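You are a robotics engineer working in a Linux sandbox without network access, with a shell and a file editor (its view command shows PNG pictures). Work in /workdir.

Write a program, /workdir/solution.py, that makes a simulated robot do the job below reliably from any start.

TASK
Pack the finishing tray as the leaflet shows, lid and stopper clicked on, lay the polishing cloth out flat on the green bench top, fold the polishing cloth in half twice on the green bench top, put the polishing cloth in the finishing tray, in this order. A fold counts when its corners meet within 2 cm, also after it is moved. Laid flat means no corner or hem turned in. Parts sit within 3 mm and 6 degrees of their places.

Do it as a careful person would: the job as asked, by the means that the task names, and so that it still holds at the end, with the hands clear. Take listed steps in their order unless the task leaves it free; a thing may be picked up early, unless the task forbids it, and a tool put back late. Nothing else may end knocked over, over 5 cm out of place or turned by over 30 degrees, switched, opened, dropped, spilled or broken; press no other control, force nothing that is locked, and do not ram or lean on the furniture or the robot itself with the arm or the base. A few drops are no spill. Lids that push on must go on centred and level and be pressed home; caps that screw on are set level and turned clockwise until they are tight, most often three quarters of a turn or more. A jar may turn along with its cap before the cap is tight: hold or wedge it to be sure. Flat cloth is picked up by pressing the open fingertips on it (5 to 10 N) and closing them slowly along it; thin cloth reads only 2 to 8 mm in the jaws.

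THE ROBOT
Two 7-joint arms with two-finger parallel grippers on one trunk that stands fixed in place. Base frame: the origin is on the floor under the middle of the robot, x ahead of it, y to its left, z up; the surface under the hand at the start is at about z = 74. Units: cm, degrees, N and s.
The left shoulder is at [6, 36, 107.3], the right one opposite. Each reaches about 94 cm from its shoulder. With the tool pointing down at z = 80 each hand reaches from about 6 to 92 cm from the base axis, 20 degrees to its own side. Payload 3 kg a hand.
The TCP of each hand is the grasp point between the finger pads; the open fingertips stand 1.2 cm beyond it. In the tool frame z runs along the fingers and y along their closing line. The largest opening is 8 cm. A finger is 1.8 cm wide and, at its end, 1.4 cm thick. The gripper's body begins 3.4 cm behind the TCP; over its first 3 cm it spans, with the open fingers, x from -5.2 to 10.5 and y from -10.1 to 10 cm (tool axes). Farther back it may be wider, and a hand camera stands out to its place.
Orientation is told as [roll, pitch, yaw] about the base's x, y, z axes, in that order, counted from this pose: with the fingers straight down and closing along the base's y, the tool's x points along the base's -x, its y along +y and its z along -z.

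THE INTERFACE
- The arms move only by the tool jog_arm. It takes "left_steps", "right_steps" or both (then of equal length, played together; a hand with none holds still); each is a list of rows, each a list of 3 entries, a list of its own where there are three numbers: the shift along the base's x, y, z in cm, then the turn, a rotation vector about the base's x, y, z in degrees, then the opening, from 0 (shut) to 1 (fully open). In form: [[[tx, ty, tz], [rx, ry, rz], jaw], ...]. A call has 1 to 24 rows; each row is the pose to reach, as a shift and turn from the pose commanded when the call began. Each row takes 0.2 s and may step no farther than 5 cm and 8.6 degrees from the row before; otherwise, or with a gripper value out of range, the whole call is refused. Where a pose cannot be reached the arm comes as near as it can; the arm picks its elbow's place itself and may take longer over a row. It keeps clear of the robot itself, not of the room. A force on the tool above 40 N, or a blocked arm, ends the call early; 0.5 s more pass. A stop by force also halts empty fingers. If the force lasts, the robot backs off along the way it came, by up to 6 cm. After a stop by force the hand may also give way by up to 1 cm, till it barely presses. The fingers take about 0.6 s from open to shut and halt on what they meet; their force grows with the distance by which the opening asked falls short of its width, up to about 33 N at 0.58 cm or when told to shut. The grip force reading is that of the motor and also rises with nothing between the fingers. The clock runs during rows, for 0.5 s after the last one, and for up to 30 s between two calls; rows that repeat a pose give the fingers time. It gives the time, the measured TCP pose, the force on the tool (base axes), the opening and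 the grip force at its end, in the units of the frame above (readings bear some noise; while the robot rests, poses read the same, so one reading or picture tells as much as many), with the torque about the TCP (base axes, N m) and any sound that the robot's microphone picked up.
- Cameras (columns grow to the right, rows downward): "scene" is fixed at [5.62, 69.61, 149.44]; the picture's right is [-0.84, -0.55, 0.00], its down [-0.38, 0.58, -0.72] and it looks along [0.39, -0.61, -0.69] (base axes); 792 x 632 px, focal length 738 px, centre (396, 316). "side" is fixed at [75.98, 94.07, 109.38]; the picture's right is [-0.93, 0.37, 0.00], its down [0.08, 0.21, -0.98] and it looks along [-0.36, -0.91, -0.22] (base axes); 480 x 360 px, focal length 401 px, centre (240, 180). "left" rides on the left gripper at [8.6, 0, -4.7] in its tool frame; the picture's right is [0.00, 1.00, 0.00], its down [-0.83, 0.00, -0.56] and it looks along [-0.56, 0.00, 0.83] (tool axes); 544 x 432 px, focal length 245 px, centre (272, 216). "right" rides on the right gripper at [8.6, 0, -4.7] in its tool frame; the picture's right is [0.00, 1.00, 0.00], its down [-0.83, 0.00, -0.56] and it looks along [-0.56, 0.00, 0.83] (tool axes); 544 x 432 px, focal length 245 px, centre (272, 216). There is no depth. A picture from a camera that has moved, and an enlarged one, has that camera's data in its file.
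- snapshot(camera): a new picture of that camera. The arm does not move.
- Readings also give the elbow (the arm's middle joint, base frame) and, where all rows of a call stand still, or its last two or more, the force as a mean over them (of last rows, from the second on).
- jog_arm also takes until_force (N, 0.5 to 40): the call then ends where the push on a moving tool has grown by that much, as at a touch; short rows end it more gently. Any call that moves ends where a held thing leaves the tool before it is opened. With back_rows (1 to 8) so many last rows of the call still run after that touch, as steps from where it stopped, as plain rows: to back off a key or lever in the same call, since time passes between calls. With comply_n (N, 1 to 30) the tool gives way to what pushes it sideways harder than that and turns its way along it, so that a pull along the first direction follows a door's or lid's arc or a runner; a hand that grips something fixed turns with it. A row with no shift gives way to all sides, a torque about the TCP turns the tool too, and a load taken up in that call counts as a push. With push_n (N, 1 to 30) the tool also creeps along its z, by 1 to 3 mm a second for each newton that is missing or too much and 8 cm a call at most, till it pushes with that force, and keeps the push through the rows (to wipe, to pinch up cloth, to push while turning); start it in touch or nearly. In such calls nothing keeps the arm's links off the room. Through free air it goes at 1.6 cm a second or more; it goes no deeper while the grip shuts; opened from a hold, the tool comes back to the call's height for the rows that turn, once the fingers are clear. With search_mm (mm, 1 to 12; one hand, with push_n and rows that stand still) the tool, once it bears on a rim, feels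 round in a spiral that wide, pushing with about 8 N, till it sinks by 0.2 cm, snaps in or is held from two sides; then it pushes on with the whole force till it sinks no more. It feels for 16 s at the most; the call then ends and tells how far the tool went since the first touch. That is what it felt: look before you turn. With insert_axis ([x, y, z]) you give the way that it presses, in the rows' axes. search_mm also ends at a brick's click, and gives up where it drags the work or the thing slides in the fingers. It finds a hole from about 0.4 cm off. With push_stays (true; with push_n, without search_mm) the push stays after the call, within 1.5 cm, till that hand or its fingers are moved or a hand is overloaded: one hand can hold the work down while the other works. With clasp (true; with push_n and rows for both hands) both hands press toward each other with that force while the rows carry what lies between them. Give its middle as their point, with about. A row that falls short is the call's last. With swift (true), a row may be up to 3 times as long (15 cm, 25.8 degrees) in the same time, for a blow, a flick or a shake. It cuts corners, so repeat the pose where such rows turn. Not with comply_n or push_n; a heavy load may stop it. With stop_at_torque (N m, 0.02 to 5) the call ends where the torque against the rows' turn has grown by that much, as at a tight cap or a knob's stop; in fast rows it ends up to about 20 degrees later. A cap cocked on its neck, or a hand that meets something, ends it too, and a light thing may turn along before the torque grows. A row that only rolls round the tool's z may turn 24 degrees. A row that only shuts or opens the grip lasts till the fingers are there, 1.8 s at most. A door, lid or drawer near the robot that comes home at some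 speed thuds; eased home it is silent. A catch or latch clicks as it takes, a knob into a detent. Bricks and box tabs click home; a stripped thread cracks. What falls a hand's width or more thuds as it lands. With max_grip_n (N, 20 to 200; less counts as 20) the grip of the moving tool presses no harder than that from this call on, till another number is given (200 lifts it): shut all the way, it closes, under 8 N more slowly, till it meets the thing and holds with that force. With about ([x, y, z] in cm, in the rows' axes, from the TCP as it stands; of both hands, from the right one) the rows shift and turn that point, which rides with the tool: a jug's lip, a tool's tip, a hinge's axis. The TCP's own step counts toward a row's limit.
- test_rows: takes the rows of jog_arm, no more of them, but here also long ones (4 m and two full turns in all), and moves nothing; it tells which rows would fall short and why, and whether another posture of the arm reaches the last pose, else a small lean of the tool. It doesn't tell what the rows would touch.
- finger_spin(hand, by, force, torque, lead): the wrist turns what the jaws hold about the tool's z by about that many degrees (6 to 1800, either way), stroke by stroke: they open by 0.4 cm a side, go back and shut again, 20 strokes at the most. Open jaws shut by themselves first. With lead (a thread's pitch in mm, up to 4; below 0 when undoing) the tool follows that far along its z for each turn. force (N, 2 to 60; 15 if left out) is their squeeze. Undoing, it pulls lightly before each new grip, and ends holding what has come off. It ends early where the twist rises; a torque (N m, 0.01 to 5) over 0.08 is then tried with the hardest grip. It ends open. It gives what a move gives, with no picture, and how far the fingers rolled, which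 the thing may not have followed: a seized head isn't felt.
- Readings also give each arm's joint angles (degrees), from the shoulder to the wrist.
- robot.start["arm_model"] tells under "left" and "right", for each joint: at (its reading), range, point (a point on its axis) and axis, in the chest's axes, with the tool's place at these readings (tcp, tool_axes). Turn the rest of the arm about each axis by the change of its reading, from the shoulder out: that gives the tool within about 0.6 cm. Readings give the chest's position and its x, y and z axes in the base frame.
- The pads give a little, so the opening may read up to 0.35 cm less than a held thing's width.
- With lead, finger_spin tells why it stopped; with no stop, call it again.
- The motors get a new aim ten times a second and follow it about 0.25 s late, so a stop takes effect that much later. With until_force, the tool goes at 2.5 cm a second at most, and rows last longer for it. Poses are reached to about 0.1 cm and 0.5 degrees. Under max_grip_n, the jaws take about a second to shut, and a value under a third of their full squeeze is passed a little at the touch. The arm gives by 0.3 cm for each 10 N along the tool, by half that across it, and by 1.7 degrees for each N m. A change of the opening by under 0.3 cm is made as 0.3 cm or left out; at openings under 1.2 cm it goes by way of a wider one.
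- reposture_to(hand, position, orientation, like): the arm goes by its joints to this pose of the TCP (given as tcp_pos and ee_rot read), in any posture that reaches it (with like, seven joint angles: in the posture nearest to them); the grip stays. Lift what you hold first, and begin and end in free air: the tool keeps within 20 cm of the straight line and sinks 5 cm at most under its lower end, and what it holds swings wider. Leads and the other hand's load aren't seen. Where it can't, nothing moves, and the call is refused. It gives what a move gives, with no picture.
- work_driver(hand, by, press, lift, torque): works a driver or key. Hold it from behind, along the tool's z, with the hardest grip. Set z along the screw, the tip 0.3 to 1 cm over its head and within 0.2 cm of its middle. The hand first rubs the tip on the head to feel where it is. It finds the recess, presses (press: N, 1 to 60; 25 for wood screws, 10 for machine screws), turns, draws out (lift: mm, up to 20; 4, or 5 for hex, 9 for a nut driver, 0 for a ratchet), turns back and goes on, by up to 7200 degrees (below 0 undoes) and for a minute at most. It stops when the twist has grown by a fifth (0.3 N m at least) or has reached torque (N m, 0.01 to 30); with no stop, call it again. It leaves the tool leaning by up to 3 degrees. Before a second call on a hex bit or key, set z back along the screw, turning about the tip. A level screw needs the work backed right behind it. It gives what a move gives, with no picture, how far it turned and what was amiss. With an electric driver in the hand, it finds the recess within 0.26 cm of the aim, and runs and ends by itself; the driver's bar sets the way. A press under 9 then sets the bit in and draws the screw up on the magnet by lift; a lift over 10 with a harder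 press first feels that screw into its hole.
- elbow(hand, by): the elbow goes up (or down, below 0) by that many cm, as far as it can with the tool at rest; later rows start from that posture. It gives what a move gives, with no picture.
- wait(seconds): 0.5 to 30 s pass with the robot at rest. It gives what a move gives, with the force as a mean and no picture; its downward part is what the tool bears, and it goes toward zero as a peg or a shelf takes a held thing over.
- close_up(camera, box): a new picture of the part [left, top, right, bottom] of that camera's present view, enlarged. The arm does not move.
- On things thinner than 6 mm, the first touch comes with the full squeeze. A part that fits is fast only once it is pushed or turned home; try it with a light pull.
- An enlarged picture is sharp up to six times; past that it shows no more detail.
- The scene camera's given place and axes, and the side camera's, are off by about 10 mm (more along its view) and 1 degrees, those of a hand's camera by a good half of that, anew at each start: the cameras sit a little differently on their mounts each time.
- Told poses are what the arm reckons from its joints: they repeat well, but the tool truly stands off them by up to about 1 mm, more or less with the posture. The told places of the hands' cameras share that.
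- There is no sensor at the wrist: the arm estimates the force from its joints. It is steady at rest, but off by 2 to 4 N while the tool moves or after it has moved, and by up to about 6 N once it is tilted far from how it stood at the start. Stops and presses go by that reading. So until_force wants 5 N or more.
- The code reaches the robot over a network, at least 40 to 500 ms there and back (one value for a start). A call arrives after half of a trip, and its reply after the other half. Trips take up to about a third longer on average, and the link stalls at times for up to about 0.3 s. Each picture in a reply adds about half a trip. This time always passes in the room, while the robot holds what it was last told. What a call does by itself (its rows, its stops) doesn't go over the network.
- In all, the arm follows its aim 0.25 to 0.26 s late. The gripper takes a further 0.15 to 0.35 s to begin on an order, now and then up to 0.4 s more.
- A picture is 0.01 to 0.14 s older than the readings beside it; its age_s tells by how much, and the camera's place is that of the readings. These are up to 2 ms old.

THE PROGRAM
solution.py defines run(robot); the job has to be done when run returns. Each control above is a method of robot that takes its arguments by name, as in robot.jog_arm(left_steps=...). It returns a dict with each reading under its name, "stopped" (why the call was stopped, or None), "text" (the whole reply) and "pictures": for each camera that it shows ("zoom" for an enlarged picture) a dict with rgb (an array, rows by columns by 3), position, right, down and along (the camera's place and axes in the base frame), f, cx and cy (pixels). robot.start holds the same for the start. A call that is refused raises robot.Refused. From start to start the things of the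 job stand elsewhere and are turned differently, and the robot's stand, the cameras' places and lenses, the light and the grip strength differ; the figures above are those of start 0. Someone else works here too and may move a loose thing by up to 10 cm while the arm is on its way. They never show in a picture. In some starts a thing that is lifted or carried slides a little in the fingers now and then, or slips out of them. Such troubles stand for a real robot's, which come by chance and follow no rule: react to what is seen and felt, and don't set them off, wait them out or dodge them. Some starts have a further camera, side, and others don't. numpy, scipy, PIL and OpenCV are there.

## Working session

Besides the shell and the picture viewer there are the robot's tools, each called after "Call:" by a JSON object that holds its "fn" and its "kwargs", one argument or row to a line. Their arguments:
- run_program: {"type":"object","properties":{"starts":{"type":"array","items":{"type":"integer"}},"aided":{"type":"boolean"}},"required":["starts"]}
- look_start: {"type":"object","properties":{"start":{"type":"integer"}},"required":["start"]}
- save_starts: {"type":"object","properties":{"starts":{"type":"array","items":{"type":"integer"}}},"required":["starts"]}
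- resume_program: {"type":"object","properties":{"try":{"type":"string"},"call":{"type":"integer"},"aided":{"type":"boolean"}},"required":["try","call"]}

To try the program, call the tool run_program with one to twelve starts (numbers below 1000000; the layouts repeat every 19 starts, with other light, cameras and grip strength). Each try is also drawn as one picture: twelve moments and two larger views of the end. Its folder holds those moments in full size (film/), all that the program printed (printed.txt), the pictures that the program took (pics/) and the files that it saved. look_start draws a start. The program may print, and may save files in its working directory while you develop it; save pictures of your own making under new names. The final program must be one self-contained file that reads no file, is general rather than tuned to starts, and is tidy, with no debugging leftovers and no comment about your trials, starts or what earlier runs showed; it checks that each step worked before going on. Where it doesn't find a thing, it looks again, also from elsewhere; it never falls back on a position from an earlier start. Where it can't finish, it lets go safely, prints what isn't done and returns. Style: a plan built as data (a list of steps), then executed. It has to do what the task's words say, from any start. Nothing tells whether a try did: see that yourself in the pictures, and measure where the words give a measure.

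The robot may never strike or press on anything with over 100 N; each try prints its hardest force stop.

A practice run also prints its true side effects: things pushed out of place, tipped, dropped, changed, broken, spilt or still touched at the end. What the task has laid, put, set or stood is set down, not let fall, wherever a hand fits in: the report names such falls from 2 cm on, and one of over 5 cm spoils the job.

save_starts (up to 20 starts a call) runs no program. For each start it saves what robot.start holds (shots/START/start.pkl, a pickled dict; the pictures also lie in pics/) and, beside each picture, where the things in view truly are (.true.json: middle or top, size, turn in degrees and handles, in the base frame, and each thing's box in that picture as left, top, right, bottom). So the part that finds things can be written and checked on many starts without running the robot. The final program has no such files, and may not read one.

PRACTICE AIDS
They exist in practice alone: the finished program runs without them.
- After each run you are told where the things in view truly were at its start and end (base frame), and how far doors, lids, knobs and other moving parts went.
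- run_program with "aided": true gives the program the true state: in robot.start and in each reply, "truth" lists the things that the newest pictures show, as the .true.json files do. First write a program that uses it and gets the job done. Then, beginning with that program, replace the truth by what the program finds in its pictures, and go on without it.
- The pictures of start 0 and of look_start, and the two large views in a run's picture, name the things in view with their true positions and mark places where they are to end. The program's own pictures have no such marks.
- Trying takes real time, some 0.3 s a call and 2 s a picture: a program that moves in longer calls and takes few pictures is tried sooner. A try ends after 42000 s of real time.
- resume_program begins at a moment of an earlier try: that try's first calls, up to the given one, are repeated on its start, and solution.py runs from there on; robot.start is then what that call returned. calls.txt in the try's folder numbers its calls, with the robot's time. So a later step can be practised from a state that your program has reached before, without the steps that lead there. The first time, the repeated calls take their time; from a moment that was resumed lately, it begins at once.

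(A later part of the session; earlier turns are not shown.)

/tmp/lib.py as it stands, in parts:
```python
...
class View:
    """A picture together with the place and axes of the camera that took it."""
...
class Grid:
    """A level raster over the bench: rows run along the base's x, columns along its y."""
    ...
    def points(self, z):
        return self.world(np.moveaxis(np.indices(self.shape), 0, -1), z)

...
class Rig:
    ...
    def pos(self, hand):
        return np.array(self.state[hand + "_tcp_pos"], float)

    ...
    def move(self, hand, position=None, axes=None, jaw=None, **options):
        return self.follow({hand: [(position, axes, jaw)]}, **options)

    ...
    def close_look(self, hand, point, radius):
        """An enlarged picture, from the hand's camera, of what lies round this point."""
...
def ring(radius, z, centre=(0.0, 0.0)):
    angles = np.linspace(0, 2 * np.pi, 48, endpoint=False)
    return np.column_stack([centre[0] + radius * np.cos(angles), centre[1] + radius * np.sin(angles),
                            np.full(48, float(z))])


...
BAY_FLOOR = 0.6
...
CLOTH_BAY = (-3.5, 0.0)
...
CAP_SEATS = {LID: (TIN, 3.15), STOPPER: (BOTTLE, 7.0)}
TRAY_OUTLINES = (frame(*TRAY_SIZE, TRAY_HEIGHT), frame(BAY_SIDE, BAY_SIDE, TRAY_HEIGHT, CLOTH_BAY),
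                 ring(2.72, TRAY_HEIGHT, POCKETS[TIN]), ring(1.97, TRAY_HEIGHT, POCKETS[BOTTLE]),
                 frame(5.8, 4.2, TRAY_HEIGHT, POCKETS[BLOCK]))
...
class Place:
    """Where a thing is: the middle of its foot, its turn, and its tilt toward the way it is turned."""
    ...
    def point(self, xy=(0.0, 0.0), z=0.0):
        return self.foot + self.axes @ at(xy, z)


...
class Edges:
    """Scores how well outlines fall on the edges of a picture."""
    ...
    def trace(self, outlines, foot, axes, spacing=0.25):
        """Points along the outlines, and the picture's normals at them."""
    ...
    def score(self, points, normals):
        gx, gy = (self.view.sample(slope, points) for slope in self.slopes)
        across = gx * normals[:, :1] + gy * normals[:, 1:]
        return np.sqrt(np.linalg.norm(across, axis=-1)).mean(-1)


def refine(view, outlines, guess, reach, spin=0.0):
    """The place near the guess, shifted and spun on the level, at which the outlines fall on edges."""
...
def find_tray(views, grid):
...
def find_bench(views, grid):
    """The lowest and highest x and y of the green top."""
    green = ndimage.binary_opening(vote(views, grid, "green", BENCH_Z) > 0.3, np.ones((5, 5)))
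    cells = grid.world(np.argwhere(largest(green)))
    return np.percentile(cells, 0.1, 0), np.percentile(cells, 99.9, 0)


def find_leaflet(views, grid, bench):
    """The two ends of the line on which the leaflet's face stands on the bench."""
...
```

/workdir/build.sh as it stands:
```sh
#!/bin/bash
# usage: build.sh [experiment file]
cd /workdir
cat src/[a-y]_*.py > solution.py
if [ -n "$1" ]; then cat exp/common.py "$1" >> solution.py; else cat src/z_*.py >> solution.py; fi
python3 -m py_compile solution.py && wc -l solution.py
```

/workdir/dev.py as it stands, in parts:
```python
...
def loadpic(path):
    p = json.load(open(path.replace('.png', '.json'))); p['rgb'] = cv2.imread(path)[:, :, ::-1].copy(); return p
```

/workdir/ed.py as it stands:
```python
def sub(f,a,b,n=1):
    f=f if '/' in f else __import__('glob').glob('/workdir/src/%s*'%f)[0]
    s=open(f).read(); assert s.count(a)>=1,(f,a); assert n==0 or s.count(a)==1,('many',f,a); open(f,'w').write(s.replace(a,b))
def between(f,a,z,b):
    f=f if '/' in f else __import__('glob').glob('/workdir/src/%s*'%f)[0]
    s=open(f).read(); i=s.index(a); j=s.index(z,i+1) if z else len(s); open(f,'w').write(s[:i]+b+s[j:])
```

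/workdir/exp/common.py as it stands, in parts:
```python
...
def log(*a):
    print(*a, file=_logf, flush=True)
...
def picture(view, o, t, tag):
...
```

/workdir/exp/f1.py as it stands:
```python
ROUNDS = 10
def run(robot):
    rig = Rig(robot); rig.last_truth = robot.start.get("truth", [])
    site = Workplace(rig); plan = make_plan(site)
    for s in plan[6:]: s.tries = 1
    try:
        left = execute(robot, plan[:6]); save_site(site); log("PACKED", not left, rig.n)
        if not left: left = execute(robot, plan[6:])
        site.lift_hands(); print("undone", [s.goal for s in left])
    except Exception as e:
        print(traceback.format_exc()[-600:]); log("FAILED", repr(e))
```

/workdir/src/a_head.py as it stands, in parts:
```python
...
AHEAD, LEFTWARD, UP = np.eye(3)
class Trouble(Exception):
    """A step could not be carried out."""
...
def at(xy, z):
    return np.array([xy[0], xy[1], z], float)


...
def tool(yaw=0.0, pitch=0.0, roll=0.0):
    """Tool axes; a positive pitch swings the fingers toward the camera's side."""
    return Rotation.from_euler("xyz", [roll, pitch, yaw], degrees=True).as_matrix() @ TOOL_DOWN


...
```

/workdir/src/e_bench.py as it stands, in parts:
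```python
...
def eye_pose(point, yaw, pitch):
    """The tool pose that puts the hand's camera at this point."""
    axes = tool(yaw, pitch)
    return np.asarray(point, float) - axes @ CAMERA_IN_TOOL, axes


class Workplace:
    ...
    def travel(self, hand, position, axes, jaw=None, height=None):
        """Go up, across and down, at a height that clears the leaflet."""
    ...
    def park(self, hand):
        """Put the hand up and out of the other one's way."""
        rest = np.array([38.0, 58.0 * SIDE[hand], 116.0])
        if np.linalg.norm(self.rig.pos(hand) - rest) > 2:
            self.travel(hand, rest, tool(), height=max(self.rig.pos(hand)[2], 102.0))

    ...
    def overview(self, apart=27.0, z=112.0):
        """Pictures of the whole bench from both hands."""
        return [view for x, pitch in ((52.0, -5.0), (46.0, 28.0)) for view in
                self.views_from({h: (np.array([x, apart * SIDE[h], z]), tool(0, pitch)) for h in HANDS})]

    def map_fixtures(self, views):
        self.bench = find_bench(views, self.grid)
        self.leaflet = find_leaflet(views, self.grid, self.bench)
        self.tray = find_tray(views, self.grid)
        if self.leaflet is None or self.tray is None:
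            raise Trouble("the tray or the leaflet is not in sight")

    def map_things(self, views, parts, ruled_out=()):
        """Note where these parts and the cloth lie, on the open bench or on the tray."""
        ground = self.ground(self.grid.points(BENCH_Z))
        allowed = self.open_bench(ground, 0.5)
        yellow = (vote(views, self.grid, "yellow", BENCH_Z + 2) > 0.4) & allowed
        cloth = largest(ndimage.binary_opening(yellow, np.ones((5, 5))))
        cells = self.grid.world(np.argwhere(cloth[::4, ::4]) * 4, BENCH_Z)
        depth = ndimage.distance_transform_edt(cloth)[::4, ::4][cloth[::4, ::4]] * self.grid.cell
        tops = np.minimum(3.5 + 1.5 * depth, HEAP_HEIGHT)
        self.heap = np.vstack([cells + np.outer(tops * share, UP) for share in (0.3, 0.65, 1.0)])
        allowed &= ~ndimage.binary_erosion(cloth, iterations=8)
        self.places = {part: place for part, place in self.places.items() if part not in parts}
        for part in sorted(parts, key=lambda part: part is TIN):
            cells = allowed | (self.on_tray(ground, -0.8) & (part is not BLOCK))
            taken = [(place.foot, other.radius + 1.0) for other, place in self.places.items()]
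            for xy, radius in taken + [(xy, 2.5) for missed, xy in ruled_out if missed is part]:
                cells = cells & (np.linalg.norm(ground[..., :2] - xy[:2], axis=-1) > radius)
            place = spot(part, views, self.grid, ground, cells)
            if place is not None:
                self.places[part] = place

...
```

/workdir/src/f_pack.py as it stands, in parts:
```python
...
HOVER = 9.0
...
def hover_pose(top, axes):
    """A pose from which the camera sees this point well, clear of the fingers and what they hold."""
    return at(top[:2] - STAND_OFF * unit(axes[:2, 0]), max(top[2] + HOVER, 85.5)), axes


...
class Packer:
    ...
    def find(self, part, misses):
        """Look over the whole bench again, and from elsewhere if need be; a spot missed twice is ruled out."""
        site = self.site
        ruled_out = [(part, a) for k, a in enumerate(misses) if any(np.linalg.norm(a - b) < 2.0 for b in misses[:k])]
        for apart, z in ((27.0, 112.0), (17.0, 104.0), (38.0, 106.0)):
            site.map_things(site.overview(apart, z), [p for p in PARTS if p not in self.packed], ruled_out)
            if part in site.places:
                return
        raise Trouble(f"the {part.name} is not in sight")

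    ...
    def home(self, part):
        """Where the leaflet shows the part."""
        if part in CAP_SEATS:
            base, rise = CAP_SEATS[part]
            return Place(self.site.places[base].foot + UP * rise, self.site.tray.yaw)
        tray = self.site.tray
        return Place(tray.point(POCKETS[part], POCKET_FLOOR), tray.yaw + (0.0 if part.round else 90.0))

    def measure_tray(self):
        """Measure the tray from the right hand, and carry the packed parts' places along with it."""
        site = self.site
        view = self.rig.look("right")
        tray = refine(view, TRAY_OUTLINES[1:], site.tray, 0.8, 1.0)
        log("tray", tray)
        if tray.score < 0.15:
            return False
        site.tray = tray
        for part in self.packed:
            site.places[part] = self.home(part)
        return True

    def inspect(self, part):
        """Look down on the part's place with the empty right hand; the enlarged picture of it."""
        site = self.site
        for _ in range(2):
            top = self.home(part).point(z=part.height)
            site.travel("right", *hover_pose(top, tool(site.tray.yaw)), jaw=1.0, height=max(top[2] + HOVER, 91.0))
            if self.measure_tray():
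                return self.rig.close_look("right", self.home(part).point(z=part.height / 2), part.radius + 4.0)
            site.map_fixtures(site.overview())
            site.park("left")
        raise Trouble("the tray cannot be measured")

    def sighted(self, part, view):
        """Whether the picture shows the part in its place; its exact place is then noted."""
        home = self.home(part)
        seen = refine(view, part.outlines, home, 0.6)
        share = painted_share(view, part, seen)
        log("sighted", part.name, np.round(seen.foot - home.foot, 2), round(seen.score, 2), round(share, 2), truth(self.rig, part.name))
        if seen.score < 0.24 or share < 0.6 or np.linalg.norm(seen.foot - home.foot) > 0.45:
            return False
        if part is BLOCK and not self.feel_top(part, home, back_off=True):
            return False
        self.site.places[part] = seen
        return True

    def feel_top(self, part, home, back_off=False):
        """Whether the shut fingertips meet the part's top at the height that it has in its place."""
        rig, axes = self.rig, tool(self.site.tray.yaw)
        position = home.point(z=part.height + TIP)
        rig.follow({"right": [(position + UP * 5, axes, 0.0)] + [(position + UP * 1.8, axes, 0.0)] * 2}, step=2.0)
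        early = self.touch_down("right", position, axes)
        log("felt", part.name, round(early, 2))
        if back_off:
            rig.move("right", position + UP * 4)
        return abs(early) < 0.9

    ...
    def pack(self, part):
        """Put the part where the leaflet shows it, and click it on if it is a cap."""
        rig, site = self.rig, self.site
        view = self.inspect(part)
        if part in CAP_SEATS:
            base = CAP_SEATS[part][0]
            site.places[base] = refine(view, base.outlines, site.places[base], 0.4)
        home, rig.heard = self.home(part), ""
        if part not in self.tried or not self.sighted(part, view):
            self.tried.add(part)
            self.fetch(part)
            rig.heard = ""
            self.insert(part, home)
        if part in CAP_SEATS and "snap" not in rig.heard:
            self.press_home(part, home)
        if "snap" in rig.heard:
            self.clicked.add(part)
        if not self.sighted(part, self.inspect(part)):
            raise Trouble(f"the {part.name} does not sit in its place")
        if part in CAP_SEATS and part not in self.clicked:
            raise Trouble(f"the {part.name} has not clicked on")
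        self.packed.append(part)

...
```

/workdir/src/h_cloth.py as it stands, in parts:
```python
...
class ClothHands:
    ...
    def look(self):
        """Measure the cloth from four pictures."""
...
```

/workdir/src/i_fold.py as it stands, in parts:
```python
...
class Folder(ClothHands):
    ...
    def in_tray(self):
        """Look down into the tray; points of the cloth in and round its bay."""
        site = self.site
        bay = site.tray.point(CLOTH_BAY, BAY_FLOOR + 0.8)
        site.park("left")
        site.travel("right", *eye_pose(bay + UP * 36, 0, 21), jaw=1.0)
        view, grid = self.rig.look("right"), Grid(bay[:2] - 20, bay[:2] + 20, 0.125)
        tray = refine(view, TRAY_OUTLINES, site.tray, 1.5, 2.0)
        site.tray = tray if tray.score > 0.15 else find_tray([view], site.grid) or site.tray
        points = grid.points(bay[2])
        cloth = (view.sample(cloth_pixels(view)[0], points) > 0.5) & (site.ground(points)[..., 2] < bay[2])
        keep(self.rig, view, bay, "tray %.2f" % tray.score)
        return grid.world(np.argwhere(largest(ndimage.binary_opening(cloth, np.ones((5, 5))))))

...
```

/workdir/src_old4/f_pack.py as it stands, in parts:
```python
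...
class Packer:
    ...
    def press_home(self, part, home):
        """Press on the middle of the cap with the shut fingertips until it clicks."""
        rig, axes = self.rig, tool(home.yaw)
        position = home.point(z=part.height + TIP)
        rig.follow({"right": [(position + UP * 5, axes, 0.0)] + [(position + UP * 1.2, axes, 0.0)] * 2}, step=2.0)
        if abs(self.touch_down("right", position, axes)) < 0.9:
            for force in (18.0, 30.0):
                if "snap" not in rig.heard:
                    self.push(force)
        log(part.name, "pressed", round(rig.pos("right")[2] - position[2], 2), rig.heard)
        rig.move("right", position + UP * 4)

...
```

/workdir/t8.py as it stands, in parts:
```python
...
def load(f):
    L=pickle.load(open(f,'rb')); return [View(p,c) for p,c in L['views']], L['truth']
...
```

Call:
{"fn": "run_program", "kwargs": {
  "starts": [0,3,7,14],
  "aided": true
}}

```text
start 0: the program ran to its end; ended at 337 s after 225 calls; force stops 0; side effects: none; picture: runs/065_start0/film.png
truly, at the start (base frame, cm): wax tin middle [37.1, 35.8, 76.0], turned -122.0 degrees; teak oil bottle middle [62.5, 32.5, 78.1], turned 125.0 degrees; cork rubbing block middle [49.5, 9.6, 75.8], turned -16.0 degrees; wax tin lid middle [39.0, 20.8, 74.6], turned 173.0 degrees; bottle stopper middle [46.8, 15.8, 75.2], turned 102.0 degrees; polishing cloth middle [69.9, 19.3, 75.8], its own corners [[64.9, 27.5, 74.2], [57.7, 20.6, 74.1], [79.7, 15.6, 74.1], [72.0, 25.3, 74.1]], 27% lying open; green bench top top [58.5, -10.0, 74.0], turned -90.0 degrees; finishing tray top [43.5, -43.0, 74.6], turned -90.0 degrees; leaflet middle [74.0, -16.7, 87.3], turned -91.0 degrees; finishing tray middle [47.0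, -43.0, 75.4], turned -90.0 degrees
truly, at the end (base frame, cm): wax tin middle [58.3, -35.4, 77.2], turned 146.0 degrees; teak oil bottle middle [58.3, -43.3, 79.3], turned 134.0 degrees; cork rubbing block middle [58.1, -50.8, 77.0], turned 90.0 degrees; wax tin lid middle [58.3, -35.4, 79.0], turned 153.0 degrees; bottle stopper middle [58.3, -43.3, 83.4], turned 0.0 degrees; polishing cloth middle [69.9, 19.3, 75.8], its own corners [[64.9, 27.5, 74.2], [57.7, 20.6, 74.1], [79.7, 15.6, 74.1], [72.0, 25.3, 74.1]], 27% lying open; green bench top top [58.5, -10.0, 74.0], turned -90.0 degrees; finishing tray top [43.5, -43.0, 74.6], turned -90.0 degrees; finishing tray middle [47.0, -43.0, 75.4], turned -90.0 degrees; double groove rail middle [56.0, -75.5, 75.1], turned 0.0 degrees; double groove rail middle [49.0, -75.5, 75.1], turned 0.0 degrees; single groove rail middle [42.0, -75.5, 75.1], turned 0.0 degrees; leaflet middle [74.0, -16.7, 87.3], turned -91.0 degrees; leaflet middle [77.4, -83.0, 87.3], turned -90.0 degrees; single groove rail middle [35.0, -75.5, 75.1], turned 0.0 degrees
Could not pack the cork rubbing block: the cork rubbing block does not sit in its place
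Could not pack the cork rubbing block: no hand fits round the cork rubbing block
Could not pack the cork rubbing block: no hand fits round the cork rubbing block
Could not pack the cork rubbing block: no hand fits round the cork rubbing block
Could not pack the cork rubbing block: no hand fits round the cork rubbing block
Could not pack the cork rubbing block: no hand fits round the cork rubbing block
undone ['pack the cork rubbing block']

start 3: the program ran to its end; ended at 509 s after 294 calls; force stops 0; side effects: none; picture: runs/065_start3/film.png
truly, at the start (base frame, cm): wax tin middle [41.2, 6.1, 76.0], turned 160.0 degrees; teak oil bottle middle [45.6, 40.6, 78.1], turned 82.0 degrees; cork rubbing block middle [51.9, 17.8, 75.8], turned -124.0 degrees; wax tin lid middle [42.4, 29.3, 74.6], turned 56.0 degrees; bottle stopper middle [53.4, 28.2, 75.2], turned 14.0 degrees; polishing cloth middle [76.8, 24.9, 76.0], its own corners [[70.1, 29.3, 74.1], [67.7, 19.9, 74.3], [84.4, 24.3, 74.2], [84.1, 32.9, 74.7]], 23% lying open; green bench top top [63.5, -5.0, 74.0], turned -90.0 degrees; finishing tray top [48.5, -38.0, 74.6], turned -90.0 degrees; leaflet middle [79.2, -12.7, 87.3], turned -92.0 degrees; finishing tray middle [52.0, -38.0, 75.4], turned -90.0 degrees
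truly, at the end (base frame, cm): wax tin middle [63.2, -30.5, 77.2], turned 130.0 degrees; teak oil bottle middle [63.2, -38.3, 79.3], turned 28.0 degrees; cork rubbing block middle [63.1, -45.7, 77.0], turned -90.0 degrees; wax tin lid middle [63.2, -30.5, 79.0], turned -29.0 degrees; bottle stopper middle [63.2, -38.3, 83.4], turned -22.0 degrees; polishing cloth middle [76.8, 24.9, 76.0], its own corners [[70.1, 29.3, 74.1], [67.7, 19.9, 74.3], [84.4, 24.3, 74.2], [84.1, 32.9, 74.7]], 23% lying open; green bench top top [63.5, -5.0, 74.0], turned -90.0 degrees; finishing tray top [48.5, -38.0, 74.6], turned -90.0 degrees; finishing tray middle [52.0, -38.0, 75.4], turned -90.0 degrees; double groove rail middle [61.0, -70.5, 75.1], turned 0.0 degrees; double groove rail middle [54.0, -70.5, 75.1], turned 0.0 degrees; single groove rail middle [47.0, -70.5, 75.1], turned 0.0 degrees; leaflet middle [79.2, -12.7, 87.3], turned -92.0 degrees; leaflet middle [82.4, -78.0, 87.3], turned -90.0 degrees; single groove rail middle [40.0, -70.5, 75.1], turned 0.0 degrees
Could not pack the wax tin lid: the wax tin lid left the fingers
Could not pack the cork rubbing block: the cork rubbing block does not sit in its place
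Could not pack the cork rubbing block: the cork rubbing block is not in sight
Could not pack the cork rubbing block: the cork rubbing block is not in sight
Could not pack the cork rubbing block: the cork rubbing block is not in sight
Could not pack the cork rubbing block: no hand fits round the cork rubbing block
Could not pack the cork rubbing block: no hand fits round the cork rubbing block
undone ['pack the cork rubbing block']

start 7: the program ran to its end; ended at 319 s after 205 calls; force stops 0; side effects: none; picture: runs/065_start7/film.png
truly, at the start (base frame, cm): wax tin middle [29.3, -3.5, 76.0], turned -31.0 degrees; teak oil bottle middle [46.2, 30.6, 78.1], turned -26.0 degrees; cork rubbing block middle [35.7, 16.3, 75.8], turned -70.0 degrees; wax tin lid middle [26.8, 17.4, 74.6], turned 5.0 degrees; bottle stopper middle [38.8, -3.5, 75.2], turned 30.0 degrees; polishing cloth middle [60.0, 20.0, 75.9], its own corners [[54.3, 25.5, 74.1], [48.6, 17.0, 74.4], [67.7, 13.7, 74.1], [64.4, 28.4, 74.1]], 25% lying open; green bench top top [48.5, -10.0, 74.0], turned -90.0 degrees; finishing tray top [33.5, -43.0, 74.6], turned -90.0 degrees; leaflet middle [66.1, -18.1, 87.3], turned -93.0 degrees; finishing tray middle [37.0, -43.0, 75.4], turned -90.0 degrees
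truly, at the end (base frame, cm): wax tin middle [48.3, -35.5, 77.2], turned -65.0 degrees; teak oil bottle middle [48.2, -43.3, 79.3], turned -70.0 degrees; cork rubbing block middle [48.2, -50.7, 77.0], turned -90.0 degrees; wax tin lid middle [48.3, -35.5, 79.0], turned 7.0 degrees; bottle stopper middle [48.2, -43.3, 83.4], turned -5.0 degrees; polishing cloth middle [60.0, 20.0, 75.9], its own corners [[54.3, 25.5, 74.1], [48.6, 17.0, 74.4], [67.7, 13.7, 74.1], [64.4, 28.4, 74.1]], 25% lying open; green bench top top [48.5, -10.0, 74.0], turned -90.0 degrees; finishing tray top [33.5, -43.0, 74.6], turned -90.0 degrees; finishing tray middle [37.0, -43.0, 75.4], turned -90.0 degrees; double groove rail middle [46.0, -75.5, 75.1], turned 0.0 degrees; double groove rail middle [39.0, -75.5, 75.1], turned 0.0 degrees; single groove rail middle [32.0, -75.5, 75.1], turned 0.0 degrees; leaflet middle [66.1, -18.1, 87.3], turned -93.0 degrees; leaflet middle [67.4, -83.0, 87.3], turned -90.0 degrees; single groove rail middle [25.0, -75.5, 75.1], turned 0.0 degrees
Could not pack the cork rubbing block: the cork rubbing block does not sit in its place
Could not pack the cork rubbing block: no hand fits round the cork rubbing block
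Could not pack the cork rubbing block: no hand fits round the cork rubbing block
Could not pack the cork rubbing block: no hand fits round the cork rubbing block
Could not pack the cork rubbing block: no hand fits round the cork rubbing block
Could not pack the cork rubbing block: no hand fits round the cork rubbing block
undone ['pack the cork rubbing block']

start 14: the program ran to its end; ended at 552 s after 255 calls; force stops 0; side effects: none; picture: runs/065_start14/film.png
truly, at the start (base frame, cm): wax tin middle [45.1, 26.6, 76.0], turned 66.0 degrees; teak oil bottle middle [44.7, 0.8, 78.1], turned -115.0 degrees; cork rubbing block middle [47.2, 14.4, 75.8], turned -6.0 degrees; wax tin lid middle [64.7, 3.3, 74.6], turned -106.0 degrees; bottle stopper middle [54.8, 17.4, 75.2], turned 38.0 degrees; polishing cloth middle [71.0, 27.2, 76.1], its own corners [[65.1, 31.7, 74.1], [60.6, 22.1, 74.1], [81.2, 25.7, 74.3], [74.6, 36.9, 74.1]], 23% lying open; green bench top top [68.5, -10.0, 74.0], turned -90.0 degrees; finishing tray top [53.5, -43.0, 74.6], turned -90.0 degrees; finishing tray middle [57.0, -43.0, 75.4], turned -90.0 degrees; leaflet middle [87.3, -27.1, 87.3], turned -92.0 degrees
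truly, at the end (base frame, cm): wax tin middle [68.2, -35.4, 77.2], turned 29.0 degrees; teak oil bottle middle [68.3, -43.3, 79.3], turned -149.0 degrees; cork rubbing block middle [68.2, -50.8, 77.0], turned 90.0 degrees; wax tin lid middle [68.2, -35.4, 79.0], turned -130.0 degrees; bottle stopper middle [68.3, -43.3, 83.4], turned 0.0 degrees; polishing cloth middle [71.0, 27.2, 76.1], its own corners [[65.1, 31.7, 74.1], [60.6, 22.1, 74.1], [81.2, 25.7, 74.3], [74.6, 36.9, 74.1]], 23% lying open; green bench top top [68.5, -10.0, 74.0], turned -90.0 degrees; finishing tray top [53.5, -43.0, 74.6], turned -90.0 degrees; box of wood screws middle [39.0, 87.5, 97.4], turned 0.0 degrees; wood stain tin middle [23.0, 87.5, 100.7], turned 0.0 degrees; water bottle middle [56.0, 87.5, 105.4], turned 0.0 degrees; finishing tray middle [57.0, -43.0, 75.4], turned -90.0 degrees
Could not pack the cork rubbing block: the tray cannot be measured
Could not pack the cork rubbing block: the tray cannot be measured
Could not pack the cork rubbing block: no hand fits round the cork rubbing block
Could not pack the cork rubbing block: the tray cannot be measured
Could not pack the cork rubbing block: the tray cannot be measured
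Could not pack the cork rubbing block: the tray cannot be measured
undone ['pack the cork rubbing block']
```

```bash
cd /workdir; grep -n -B8 -A6 "felt cork" runs/065_start0/log.txt | cut -c1-220 | head -40; grep -hE "felt|sighted cork" runs/065_start*/log.txt | cut -c1-150; grep -n -B25 -m1 TROUBLE runs/065_start14/log.txt | cut -c1-220; grep -h "^tray" runs/065_start*/log.txt | sed 's/.*score=//' | cut -c1-18 | tr '\n' ' '
```

```text
156-cork rubbing block short -0.02 
157-#174  t=277 (1s) r [58.09, -50.68, 78.39] [0, 0, 90] w7.04 F[1.7, -0.9, 0.2] e7  
158-#175  t=279 (1s) r [58.07, -50.67, 87.33] [0, 0, 90] w7.04 F[0.1, -0.5, -0.4] e5  
159-#176  t=282 (2s) r [62.15, -50.59, 87.9] [0, 0, 0] w7.84 F[0.8, 1.2, 0.2] e4  
160-tray Place(foot=array([ 47.03, -42.91,  74.  ]), yaw=np.float64(-0.3243370560953634), tilt=0.0, score=np.float64(0.1682576590931408))
161-sighted cork rubbing block [ 0.06 -0.11  0.  ] 0.31 0.99 {'centre': [58.1, -50.8, 77.0], 'yaw': 90.0, 'tilt': 0, 'foot_top_z': [75.2, 78.8]}
162-#179  t=285 (1s) r [58.1, -50.62, 81.72] [0, 0, 0] w0.00 F[-0.8, -0.7, -0.1] e4  
163-#180  t=286 (1s) r [58.17, -50.55, 81.21] [0, 0, 0] w0.00 F[-0.7, -0.7, 1.8] e4 stopped in row 5 (right hand): TOUCH was asked; the commanded pose now lies 
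164:felt cork rubbing block 1.21
165-#181  t=287 (1s) r [58.04, -50.58, 83.97] [0, 0, 0] w0.00 F[0.5, -1.4, 1.2] e4  
166-TROUBLE pack the cork rubbing block the cork rubbing block does not sit in its place
167-DONE let go
168-#182  t=289 (1s) r [62.09, -50.56, 87.87] [0, 0, 0] w8.00 F[-0.6, -0.4, 0.7] e3  
169-tray Place(foot=array([ 47.02, -42.9 ,  74.  ]), yaw=np.float64(-0.3243370560953634), tilt=0.0, score=np.float64(0.16956250523930966))
170-sighted cork rubbing block [-0.02 -0.13  0.  ] 0.31 0.99 {'centre': [58.1, -50.8, 77.0], 'yaw': 90.0, 'tilt': 0, 'foot_top_z': [75.2, 78.8]}
171-#185  t=291 (1s) r [58.06, -50.62, 81.66] [0, 0, 0] w0.00 F[0.1, -0.7, 0.7] e4  
172-#186  t=293 (1s) r [58.2, -50.64, 81.18] [0, 0, 0] w0.00 F[-0.4, -1.0, 0.6] e4 stopped in row 5 (right hand): TOUCH was asked; the commanded pose now lies 
173:felt cork rubbing block 1.18
174-#187  t=294 (1s) r [57.98, -50.48, 83.93] [0, 0, 0] w0.00 F[-0.5, -1.1, 0.2] e3  
175-#188  t=295 (1s) l [38.01, 58.03, 116.04] [0, 0, 0] w8.00 F[-1.0, -0.2, 0.3] e27 r [57.97, -50.5, 102.0] [0, 0, 0] w0.00 F[0.6, -0.5, -1.6] e0  
176-#189  t=299 (2s) l [51.99, 27.15, 111.95] [0, -5, 0] w8.00 F[-0.8, -0.5, 0.0] e15 r [52.03, -26.98, 112.05] [0, -5, 0] w7.96 F[-1.9, -1.0, 0.1] e-6  
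177-#192  t=301 (1s) l [46.0, 26.91, 111.99] [0, 28, 0] w8.00 F[-0.6, 0.8, -1.4] e11 r [46.02, -26.98, 112.05] [0, 28, 0] w7.96 F[-0.6, 0.3, -0.4] e-3  
178-#195  t=305 (2s) l [51.99, 17.0, 104.1] [0, -5, 0] w8.00 F[0.9, -0.3, 0.2] e8 r [52.0, -17.08, 103.94] [0, -5, 0] w7.96 F[-0.1, -1.3, 2.6] e-4  
179-#198  t=307 (1s) l [46.01, 16.98, 103.92] [0, 28, 0] w8.00 F[-0.3, 1.7, -1.0] e1 r [45.97, -16.93, 104.09] [0, 28, 0] w7.96 F[1.0, -0.4, -0.2] e-0  
180-TROUBLE pack the cork rubbing block no hand fits round the cork rubbing block
181-DONE let go
182-#201  t=311 (2s) r [62.12, -50.65, 87.68] [0, 0, 0] w7.96 F[0.3, -0.4, 0.8] e4  
183-tray Place(foot=array([ 47.02, -42.93,  74.  ]), yaw=np.float64(-0.3243370560953634), tilt=0.0, score=np.float64(0.1621708031121734))
184-sighted cork rubbing block [-0.1  -0.11  0.  ] 0.31 1.0 {'centre': [58.1, -50.8, 77.0], 'yaw': 90.0, 'tilt': 0, 'foot_top_z': [75.2, 78.8]}
185-#204  t=313 (1s) r [58.03, -50.6, 81.8] [0, 0, 0] w0.00 F[-0.6, -1.4, 1.2] e5  
186-#205  t=315 (1s) r [58.11, -50.6, 81.15] [0, 0, 0] w0.00 F[-1.3, -0.8, 1.7] e5 stopped in row 4 (right hand): TOUCH was asked; the commanded pose now lies 
187:felt cork rubbing block 1.15
188-#206  t=316 (1s) r [57.98, -50.57, 84.05] [0, 0, 0] w0.00 F[-0.3, -0.6, 0.9] e4  
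189-TROUBLE pack the cork rubbing block no hand fits round the cork rubbing block
190-DONE let go
191-#207  t=318 (1s) r [62.13, -50.59, 87.75] [0, 0, 0] w8.00 F[-0.4, -0.2, 1.3] e4  
192-tray Place(foot=array([ 47.01, -42.9 ,  74.  ]), yaw=np.float64(-0.29604312206993133), tilt=0.0, score=np.float64(0.16372549358686436))
193-sighted cork rubbing block [ 0.07 -0.12  0.  ] 0.32 0.99 {'centre': [58.1, -50.8, 77.0], 'yaw': 90.0, 'tilt': 0, 'foot_top_z': [75.2, 78.8]}
194-#210  t=320 (1s) r [58.05, -50.55, 81.84] [0, 0, 0] w0.00 F[0.3, -0.3, 1.9] e4  
195-#211  t=321 (1s) r [58.12, -50.56, 81.16] [0, 0, 0] w0.00 F[0.2, -0.7, 1.6] e4 stopped in row 4 (right hand): TOUCH was asked; the commanded pose now lies 
felt wax tin lid 0.15
felt bottle stopper 0.15
sighted cork rubbing block [ 0.06 -0.11  0.  ] 0.31 0.99 {'centre': [58.1, -50.8, 77.0], 'yaw': 90.0, 'tilt': 0, 'foot_top_z': [75.2, 78.8]}
felt cork rubbing block 1.21
sighted cork rubbing block [-0.02 -0.13  0.  ] 0.31 0.99 {'centre': [58.1, -50.8, 77.0], 'yaw': 90.0, 'tilt': 0, 'foot_top_z': [75.2, 78.8]}
felt cork rubbing block 1.18
sighted cork rubbing block [-0.1  -0.11  0.  ] 0.31 1.0 {'centre': [58.1, -50.8, 77.0], 'yaw': 90.0, 'tilt': 0, 'foot_top_z': [75.2, 78.8]}
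felt cork rubbing block 1.15
sighted cork rubbing block [ 0.07 -0.12  0.  ] 0.32 0.99 {'centre': [58.1, -50.8, 77.0], 'yaw': 90.0, 'tilt': 0, 'foot_top_z': [75.2, 78.8]}
felt cork rubbing block 1.16
sighted cork rubbing block [ 0.05 -0.11  0.  ] 0.31 0.99 {'centre': [58.1, -50.8, 77.0], 'yaw': 90.0, 'tilt': 0, 'foot_top_z': [75.2, 78.8]}
felt cork rubbing block 1.16
sighted cork rubbing block [ 0.11 -0.12  0.  ] 0.31 0.98 {'centre': [58.1, -50.8, 77.0], 'yaw': 90.0, 'tilt': 0, 'foot_top_z': [75.2, 78.8]}
felt cork rubbing block 1.12
felt wax tin lid 0.1
felt bottle stopper 0.13
sighted cork rubbing block [0.1 0.  0. ] 0.31 0.99 {'centre': [68.2, -50.8, 77.0], 'yaw': 90.0, 'tilt': 0, 'foot_top_z': [75.2, 78.8]}
felt cork rubbing block 1.17
felt wax tin lid 0.12
felt bottle stopper 0.13
sighted cork rubbing block [ 0.04 -0.08  0.  ] 0.4 1.0 {'centre': [63.1, -45.7, 77.0], 'yaw': -90.0, 'tilt': 0, 'foot_top_z': [75.2, 78.8]}
felt cork rubbing block 1.18
sighted cork rubbing block [ 0.04 -0.06  0.  ] 0.4 1.0 {'centre': [63.1, -45.7, 77.0], 'yaw': -90.0, 'tilt': 0, 'foot_top_z': [75.2, 78.8]}
felt cork rubbing block 1.13
sighted cork rubbing block [ 0.04 -0.05  0.  ] 0.43 1.0 {'centre': [63.1, -45.7, 77.0], 'yaw': -90.0, 'tilt': 0, 'foot_top_z': [75.2, 78.8]}
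felt cork rubbing block 1.15
sighted cork rubbing block [ 0.04 -0.07  0.  ] 0.41 1.0 {'centre': [63.1, -45.7, 77.0], 'yaw': -90.0, 'tilt': 0, 'foot_top_z': [75.2, 78.8]}
felt cork rubbing block 1.13
sighted cork rubbing block [ 0.05 -0.09  0.  ] 0.41 1.0 {'centre': [63.1, -45.7, 77.0], 'yaw': -90.0, 'tilt': 0, 'foot_top_z': [75.2, 78.8]}
felt cork rubbing block 1.12
sighted cork rubbing block [ 0.04 -0.05  0.  ] 0.43 1.0 {'centre': [63.1, -45.7, 77.0], 'yaw': -90.0, 'tilt': 0, 'foot_top_z': [75.2, 78.8]}
felt cork rubbing block 1.17
felt wax tin lid 0.1
felt bottle stopper 0.16
sighted cork rubbing block [0.07 0.01 0.  ] 0.4 1.0 {'centre': [48.2, -50.7, 77.0], 'yaw': -90.0, 'tilt': 0, 'foot_top_z': [75.2, 78.8]}
felt cork rubbing block 1.14
sighted cork rubbing block [0.06 0.02 0.  ] 0.4 1.0 {'centre': [48.2, -50.7, 77.0], 'yaw': -90.0, 'tilt': 0, 'foot_top_z': [75.2, 78.8]}
felt cork rubbing block 1.17
sighted cork rubbing block [0.11 0.05 0.  ] 0.4 0.99 {'centre': [48.2, -50.7, 77.0], 'yaw': -90.0, 'tilt': 0, 'foot_top_z': [75.2, 78.8]}
felt cork rubbing block 1.19
sighted cork rubbing block [0.09 0.02 0.  ] 0.4 1.0 {'centre': [48.2, -50.7, 77.0], 'yaw': -90.0, 'tilt': 0, 'foot_top_z': [75.2, 78.8]}
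felt cork rubbing block 1.17
sighted cork rubbing block [0.09 0.04 0.  ] 0.41 0.99 {'centre': [48.2, -50.7, 77.0], 'yaw': -90.0, 'tilt': 0, 'foot_top_z': [75.2, 78.8]}
felt cork rubbing block 1.2
sighted cork rubbing block [0.09 0.04 0.  ] 0.41 1.0 {'centre': [48.2, -50.7, 77.0], 'yaw': -90.0, 'tilt': 0, 'foot_top_z': [75.2, 78.8]}
felt cork rubbing block 1.13
119-#131  t=220 (1s) r [47.29, 14.4, 80.3] [0, 0, -7] w7.60 F[-0.3, -2.3, 0.1] e5  
120-#133  t=222 (1s) r [47.2, 14.46, 77.17] [0, 0, -6] w7.60 F[-2.0, -1.7, -0.5] e5  
121-#134  t=224 (2s) r [47.2, 14.46, 77.18] [0, 0, -6] w5.54 F[-2.0, -1.7, -0.5] e5  
122-inhand taken cork rubbing block [ 0.01 -0.06  0.  ] tilt 0 w 5.54
123-#136  t=229 (6s) r [58.95, -22.23, 78.51] [0, 0, 48] w5.54 F[0.4, -0.1, -0.7] e7  
124-#137  t=234 (6s) r [68.11, -50.65, 81.34] [0, 0, 90] w5.54 F[0.7, -0.9, -0.6] e8  
125-match cork rubbing block 0.73
126-inhand held cork rubbing block [ 0.06  0.01 -0.04] tilt 0 w 5.54
127-#139  t=235 (1s) r [68.16, -50.73, 80.55] [0, 0, 90] w5.54 F[-0.3, -0.5, -1.0] e8  
128-#140  t=238 (3s) r [68.14, -50.78, 78.37] [0, 0, 90] w5.54 F[0.8, -1.9, 0.2] e8 stopped in row 10 (right hand): TOUCH was asked; the commanded pose now lie 
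129-cork rubbing block short -0.01 
130-#141  t=239 (1s) r [68.14, -50.79, 78.37] [0, 0, 90] w7.06 F[0.8, -2.0, 0.3] e8  
131-#142  t=241 (1s) r [68.11, -50.77, 87.37] [0, 0, 90] w7.06 F[-0.1, 0.1, -0.4] e8  
132-#143  t=245 (2s) r [72.17, -50.72, 87.78] [0, 0, 0] w7.84 F[-0.7, -1.3, 1.2] e4  
133-tray Place(foot=array([ 57.06, -42.99,  74.  ]), yaw=np.float64(-0.36794763275685255), tilt=0.0, score=np.float64(0.14286861521693076))
134-#145  t=247 (1s) l [38.02, 57.96, 115.99] [0, 0, 0] w8.00 F[2.6, 1.0, -1.2] e10 r [72.12, -50.71, 101.99] [0, 0, 0] w7.84 F[-0.5, -2.9, -0.2] e3  
135-#146  t=250 (2s) l [51.94, 26.96, 112.05] [0, -5, 0] w8.00 F[-1.0, -1.9, -0.5] e0 r [51.96, -26.96, 112.05] [0, -5, 0] w7.84 F[-1.3, 0.5, -1.2] e-6  
136-#149  t=253 (1s) l [46.0, 26.99, 112.0] [0, 28, 0] w8.00 F[1.8, -1.0, -0.7] e0 r [46.03, -27.01, 111.95] [0, 28, 0] w7.84 F[-0.8, -0.9, -1.5] e-2  
137-#152  t=269 (8s) l [37.98, 58.06, 115.97] [0, 0, 0] w8.00 F[-0.1, -0.9, 0.3] e9  
138-#153  t=273 (3s) r [72.13, -50.65, 87.83] [0, 0, 0] w7.84 F[-0.8, -1.4, -0.2] e4  
139-tray Place(foot=array([ 57.03, -43.07,  74.  ]), yaw=np.float64(-0.07307418631026213), tilt=0.0, score=np.float64(0.1437914105977734))
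140-#155  t=276 (1s) l [38.03, 58.0, 115.93] [0, 0, 0] w8.00 F[1.5, -0.6, 1.1] e9 r [72.1, -50.63, 101.99] [0, 0, 0] w7.84 F[-0.1, -1.4, 0.3] e3  
141-#156  t=279 (2s) l [51.93, 27.12, 112.02] [0, -5, 0] w8.00 F[1.5, -1.2, -2.2] e0 r [52.05, -26.93, 111.95] [0, -5, 0] w7.84 F[-0.6, -2.5, 1.3] e-6  
142-#159  t=282 (2s) l [46.05, 26.98, 112.03] [0, 28, 0] w8.00 F[1.3, -0.9, -0.3] e0 r [45.96, -27.03, 112.03] [0, 28, 0] w7.84 F[1.5, -0.4, -1.1] e-2  
143-#162  t=299 (8s) l [37.96, 57.98, 115.91] [0, 0, 0] w8.00 F[0.9, -0.5, 0.5] e9  
144:TROUBLE pack the cork rubbing block the tray cannot be measured
np.float64(0.23740 np.float64(0.20175 np.float64(0.20983 np.float64(0.19609 np.float64(0.24274 np.float64(0.21925 np.float64(0.22285 np.float64(0.22332 np.float64(0.20425 np.float64(0.16825 np.float64(0.16956 np.float64(0.16217 np.float64(0.16372 np.float64(0.16685 np.float64(0.16640 np.float64(0.21479 np.float64(0.18638 np.float64(0.19337 np.float64(0.18030 np.float64(0.23974 np.float64(0.21357 np.float64(0.21322 np.float64(0.21895 np.float64(0.18547 np.float64(0.14286 np.float64(0.14379 np.float64(0.14631 np.float64(0.14339 np.float64(0.15272 np.float64(0.14503 np.float64(0.14333 np.float64(0.14289 np.float64(0.14635 np.float64(0.14600 np.float64(0.14427 np.float64(0.21217 np.float64(0.18186 np.float64(0.19237 np.float64(0.18980 np.float64(0.17558 np.float64(0.25339 np.float64(0.22597 np.float64(0.23301 np.float64(0.22995 np.float64(0.19687 np.float64(0.15471 np.float64(0.15785 np.float64(0.15312 np.float64(0.16118 np.float64(0.16081 np.float64(0.15635 np.float64(0.25099 np.float64(0.22022 np.float64(0.22414 np.float64(0.21523 np.float64(0.24839 np.float64(0.21685 np.float64(0.21980 np.float64(0.21388 np.float64(0.20389 np.float64(0.16881 np.float64(0.17241 np.float64(0.17413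 np.float64(0.16886 np.float64(0.17137 np.float64(0.16916 
```

```bash
cd /workdir && cat dev.py; ls runs/065_start14/pics | head -80 | tr '\n' ' '; cat runs/065_start14/pics/$(ls runs/065_start14/pics | grep json | sed -n 40p) | head -c 600
```

```text
import glob, pickle, json, sys, os
_src = "".join(open(f).read() for f in sorted(glob.glob('/workdir/src/[a-y]_*.py')))
open('/tmp/lib.py','w').write(_src); sys.path.insert(0,'/tmp'); from lib import *
np.set_printoptions(precision=2, suppress=True, linewidth=160)
def save(name, im): cv2.imwrite('/workdir/v/%s.png' % name, im[:, :, ::-1] if im.ndim == 3 else im)
def tile(ims, n, size=None):
    ims = [np.dstack([i]*3) if i.ndim == 2 else i for i in ims]
    if size: ims = [cv2.resize(i, size, interpolation=cv2.INTER_AREA) for i in ims]
    H = max(i.shape[0] for i in ims); W = max(i.shape[1] for i in ims)
    ims = [np.pad(i, ((0, H - i.shape[0]), (0, W - i.shape[1]), (0, 0))) for i in ims]
    while len(ims) % n: ims.append(ims[0] * 0)
    return np.vstack([np.hstack(ims[k:k + n]) for k in range(0, len(ims), n)])
def loadpic(path):
    p = json.load(open(path.replace('.png', '.json'))); p['rgb'] = cv2.imread(path)[:, :, ::-1].copy(); return p
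000_left.json 000_left.png 000_right.json 000_right.png 000_scene.json 000_scene.png 000_side.json 000_side.png 003_left.json 003_left.png 004_right.json 004_right.png 007_left.json 007_left.png 008_right.json 008_right.png 011_left.json 011_left.png 012_right.json 012_right.png 014_left.json 014_left.png 015_right.json 015_right.png 017_left.json 017_left.png 018_right.json 018_right.png 021_left.json 021_left.png 022_right.json 022_right.png 025_left.json 025_left.png 026_right.json 026_right.png 028_left.json 028_left.png 029_right.json 029_right.png 034_left.json 034_left.png 035_right.json 035_right.png 038_left.json 038_left.png 039_right.json 039_right.png 042_right.json 042_right.png 043_zoom.json 043_zoom.png 047_zoom.json 047_zoom.png 049_zoom.json 049_zoom.png 053_right.json 053_right.png 057_right.json 057_right.png 065_right.json 065_right.png 066_zoom.json 066_zoom.png 068_right.json 068_right.png 069_zoom.json 069_zoom.png 072_zoom.json 072_zoom.png 075_zoom.json 075_zoom.png 078_right.json 078_right.png 081_right.json 081_right.png 093_right.json 093_right.png 094_zoom.json 094_zoom.png {"position": [63.49, -35.4, 93.37], "right": [-0.0079, 1.0, 0.0017], "down": [0.8294, 0.0055, 0.5586], "along": [0.5585, 0.0059, -0.8295], "f": 454.3, "cx": 272.9, "cy": 349.7, "age_s": 0.118}
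```

```bash
cd /workdir && cat > t13.py <<'EOF'
from dev import *
def sharp(view, outlines, place):
    edges = Edges(view, 0.9); pts, nrm = edges.trace(outlines, place.foot, place.axes)
    return edges.score(pts, nrm) / np.median(edges.score(pts + ring(0.7, 0.0)[::3, None], nrm))
for run in ('065_start14','065_start3','065_start0'):
    S=pickle.load(open(f'runs/{run}/site.pkl','rb')); T=Place(*S['tray'])
    for f in sorted(glob.glob(f'runs/{run}/pics/*_right.png')):
        p=loadpic(f)
        if p['position'][1]>T.foot[1]+10 or p['position'][2]>101 or abs(p['right'][1])<.9: continue
        v=View(p,S['corr']['right'],S['gain']['right'])
        out=[]
        for d in ((0,0),(3,2.5),(-5,4),(0,5),(4,0)):
            r=refine(v,TRAY_OUTLINES[1:],Place(T.foot+at(d,0),T.yaw),0.8,1.0); out+=['%.2f/%.1f'%(r.score,sharp(v,TRAY_OUTLINES[1:],r))]
        print(f[-25:],*out)
EOF
python3 t13.py | awk 'NR%2==0' | head -30
```

```text
tart14/pics/042_right.png 0.21/2.9 0.09/1.1 0.05/1.3 0.11/1.6 0.13/1.4
tart14/pics/065_right.png 0.19/2.5 0.08/1.1 0.05/1.3 0.10/1.6 0.12/1.4
tart14/pics/081_right.png 0.15/2.5 0.09/1.2 0.06/1.2 0.10/1.5 0.11/1.5
tart14/pics/096_right.png 0.24/2.8 0.09/1.1 0.05/1.2 0.11/1.6 0.14/1.5
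tart14/pics/118_right.png 0.21/2.4 0.09/1.0 0.05/1.3 0.12/1.6 0.14/1.4
tart14/pics/134_right.png 0.23/2.3 0.11/1.1 0.07/1.3 0.11/1.4 0.14/1.4
tart14/pics/152_right.png 0.19/2.4 0.07/1.1 0.04/1.4 0.08/1.5 0.11/1.3
tart14/pics/183_right.png 0.14/1.9 0.07/1.1 0.04/1.3 0.08/1.5 0.11/1.2
tart14/pics/205_right.png 0.14/1.9 0.07/1.0 0.04/1.3 0.08/1.4 0.10/1.2
tart14/pics/230_right.png 0.15/2.0 0.07/1.1 0.04/1.3 0.08/1.5 0.10/1.2
tart14/pics/252_right.png 0.14/2.0 0.06/1.1 0.03/1.3 0.08/1.6 0.10/1.3
tart14/pics/274_right.png 0.15/1.9 0.07/1.1 0.04/1.3 0.09/1.6 0.10/1.2
start3/pics/014_right.png 0.30/2.4 0.19/1.3 0.11/1.2 0.14/1.3 0.24/1.6
start3/pics/056_right.png 0.13/2.4 0.08/1.2 0.04/1.2 0.09/1.3 0.10/1.5
start3/pics/069_right.png 0.19/2.7 0.10/1.2 0.03/1.2 0.12/1.8 0.09/1.3
start3/pics/104_right.png 0.14/2.4 0.09/1.3 0.04/1.1 0.09/1.3 0.10/1.4
start3/pics/121_right.png 0.25/2.9 0.11/1.1 0.04/1.2 0.13/1.7 0.12/1.4
start3/pics/156_right.png 0.23/2.5 0.11/1.1 0.04/1.2 0.13/1.7 0.12/1.3
start3/pics/186_right.png 0.24/2.4 0.11/1.2 0.07/1.3 0.12/1.5 0.13/1.4
start3/pics/200_right.png 0.20/2.8 0.08/1.1 0.03/1.5 0.09/1.7 0.09/1.3
start3/pics/228_right.png 0.16/2.4 0.07/1.2 0.03/1.4 0.09/1.7 0.09/1.2
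start3/pics/281_right.png 0.16/2.4 0.07/1.1 0.03/1.3 0.09/1.8 0.09/1.3
start3/pics/327_right.png 0.16/2.3 0.07/1.2 0.03/1.3 0.09/1.8 0.09/1.2
start0/pics/039_right.png 0.24/2.8 0.10/1.1 0.04/1.2 0.11/1.6 0.11/1.4
start0/pics/074_right.png 0.20/2.5 0.11/1.2 0.04/1.2 0.11/1.7 0.10/1.4
start0/pics/090_right.png 0.16/2.3 0.10/1.2 0.05/1.2 0.10/1.5 0.12/1.5
start0/pics/106_right.png 0.24/2.6 0.10/1.1 0.06/1.2 0.11/1.5 0.12/1.4
start0/pics/143_right.png 0.22/2.3 0.11/1.1 0.06/1.2 0.12/1.6 0.12/1.4
start0/pics/159_right.png 0.24/2.4 0.10/1.1 0.07/1.2 0.11/1.4 0.14/1.5
start0/pics/175_right.png 0.20/2.4 0.08/1.2 0.04/1.4 0.09/1.3 0.10/1.4
```

```bash
cd /workdir && python3 - <<'EOF'
from ed import *
sub('e_','''    def map_things(self''','''    def view_tray(self):
        """Measure the tray from straight above with the right hand; the picture."""
        for _ in range(2):
            self.park("left")
            was = self.tray.foot
            self.travel("right", *eye_pose(was + UP * 36, 0, 21), jaw=1.0)
            view = self.rig.look("right")
            found = (refine(view, TRAY_OUTLINES, self.tray, 1.5, 2.0), find_tray([view], self.grid))
            self.tray = max(filter(None, found), key=lambda place: place.score)
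            log("view_tray", [f and (f.foot[:2].round(1), round(f.yaw, 1), round(f.score, 2)) for f in found])
            if self.tray.score > 0.16 and np.linalg.norm(self.tray.foot - was) < 4:
                return view
            self.map_fixtures(self.overview())
        raise Trouble("the tray cannot be measured")

    def map_things(self''')
between('f_','    def measure_tray(','    def sighted(','''    def inspect(self, part):
        """Look down on the part's place, measuring the tray and what is packed in it; the enlarged picture."""
        rig, site = self.rig, self.site
        top = self.home(CAP_SEATS.get(part, [part])[0]).foot
        top[2] = self.home(part).foot[2] + part.height
        site.travel("right", *hover_pose(top, tool(site.tray.yaw)), jaw=1.0, height=max(top[2] + HOVER, rig.pos("right")[2], 91.0))
        site.tray = refine(rig.look("right"), TRAY_OUTLINES[1:], site.tray, 0.8, 1.0)
        log("tray", site.tray)
        for packed in self.packed:
            site.places[packed] = self.home(packed)
        return rig.close_look("right", self.home(part).point(z=part.height / 2), part.radius + 4.0)

''')
sub('f_','''        view = self.inspect(part)
        if part in CAP''','''        site.view_tray()
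        view = self.inspect(part)
        if part in CAP''')
sub('f_','rig, axes = self.rig, tool(self.site.tray.yaw)','rig, axes = self.rig, tool(home.yaw)')
sub('f_','''[(position + UP * 5, axes, 0.0)] + [(position + UP * 1.8, axes, 0.0)] * 2''','''[(position + UP * 7, axes, 0.0)] + [(position + UP * 1.8, axes, 0.0)] * 2''')
sub('f_','''            rig.move("right", position + UP * 4)
        return abs''','''            rig.move("right", position + UP * 7)
        return abs''')
between('i_','''        site = self.site
        bay = site.tray.point(CLOTH_BAY, BAY_FLOOR + 0.8)''','''        points = grid.points(bay[2])''','''        site = self.site
        view, bay = site.view_tray(), site.tray.point(CLOTH_BAY, BAY_FLOOR + 0.8)
        grid = Grid(bay[:2] - 20, bay[:2] + 20, 0.125)
''')
sub('e_','''        self.bench = find_bench(views, self.grid)
        self.leaflet = find_leaflet(views, self.grid, self.bench)
        self.tray = find_tray(views, self.grid)
        if self.leaflet is None or self.tray is None:
            raise Trouble("the tray or the leaflet is not in sight")
''','''        bench = find_bench(views, self.grid)
        leaflet, tray = find_leaflet(views, self.grid, bench), find_tray(views, self.grid)
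        if leaflet is None or tray is None:
            raise Trouble("the tray or the leaflet is not in sight")
        self.bench, self.leaflet, self.tray = bench, leaflet, tray
''')
EOF
./build.sh exp/f1.py
```

```text
2196 solution.py
```

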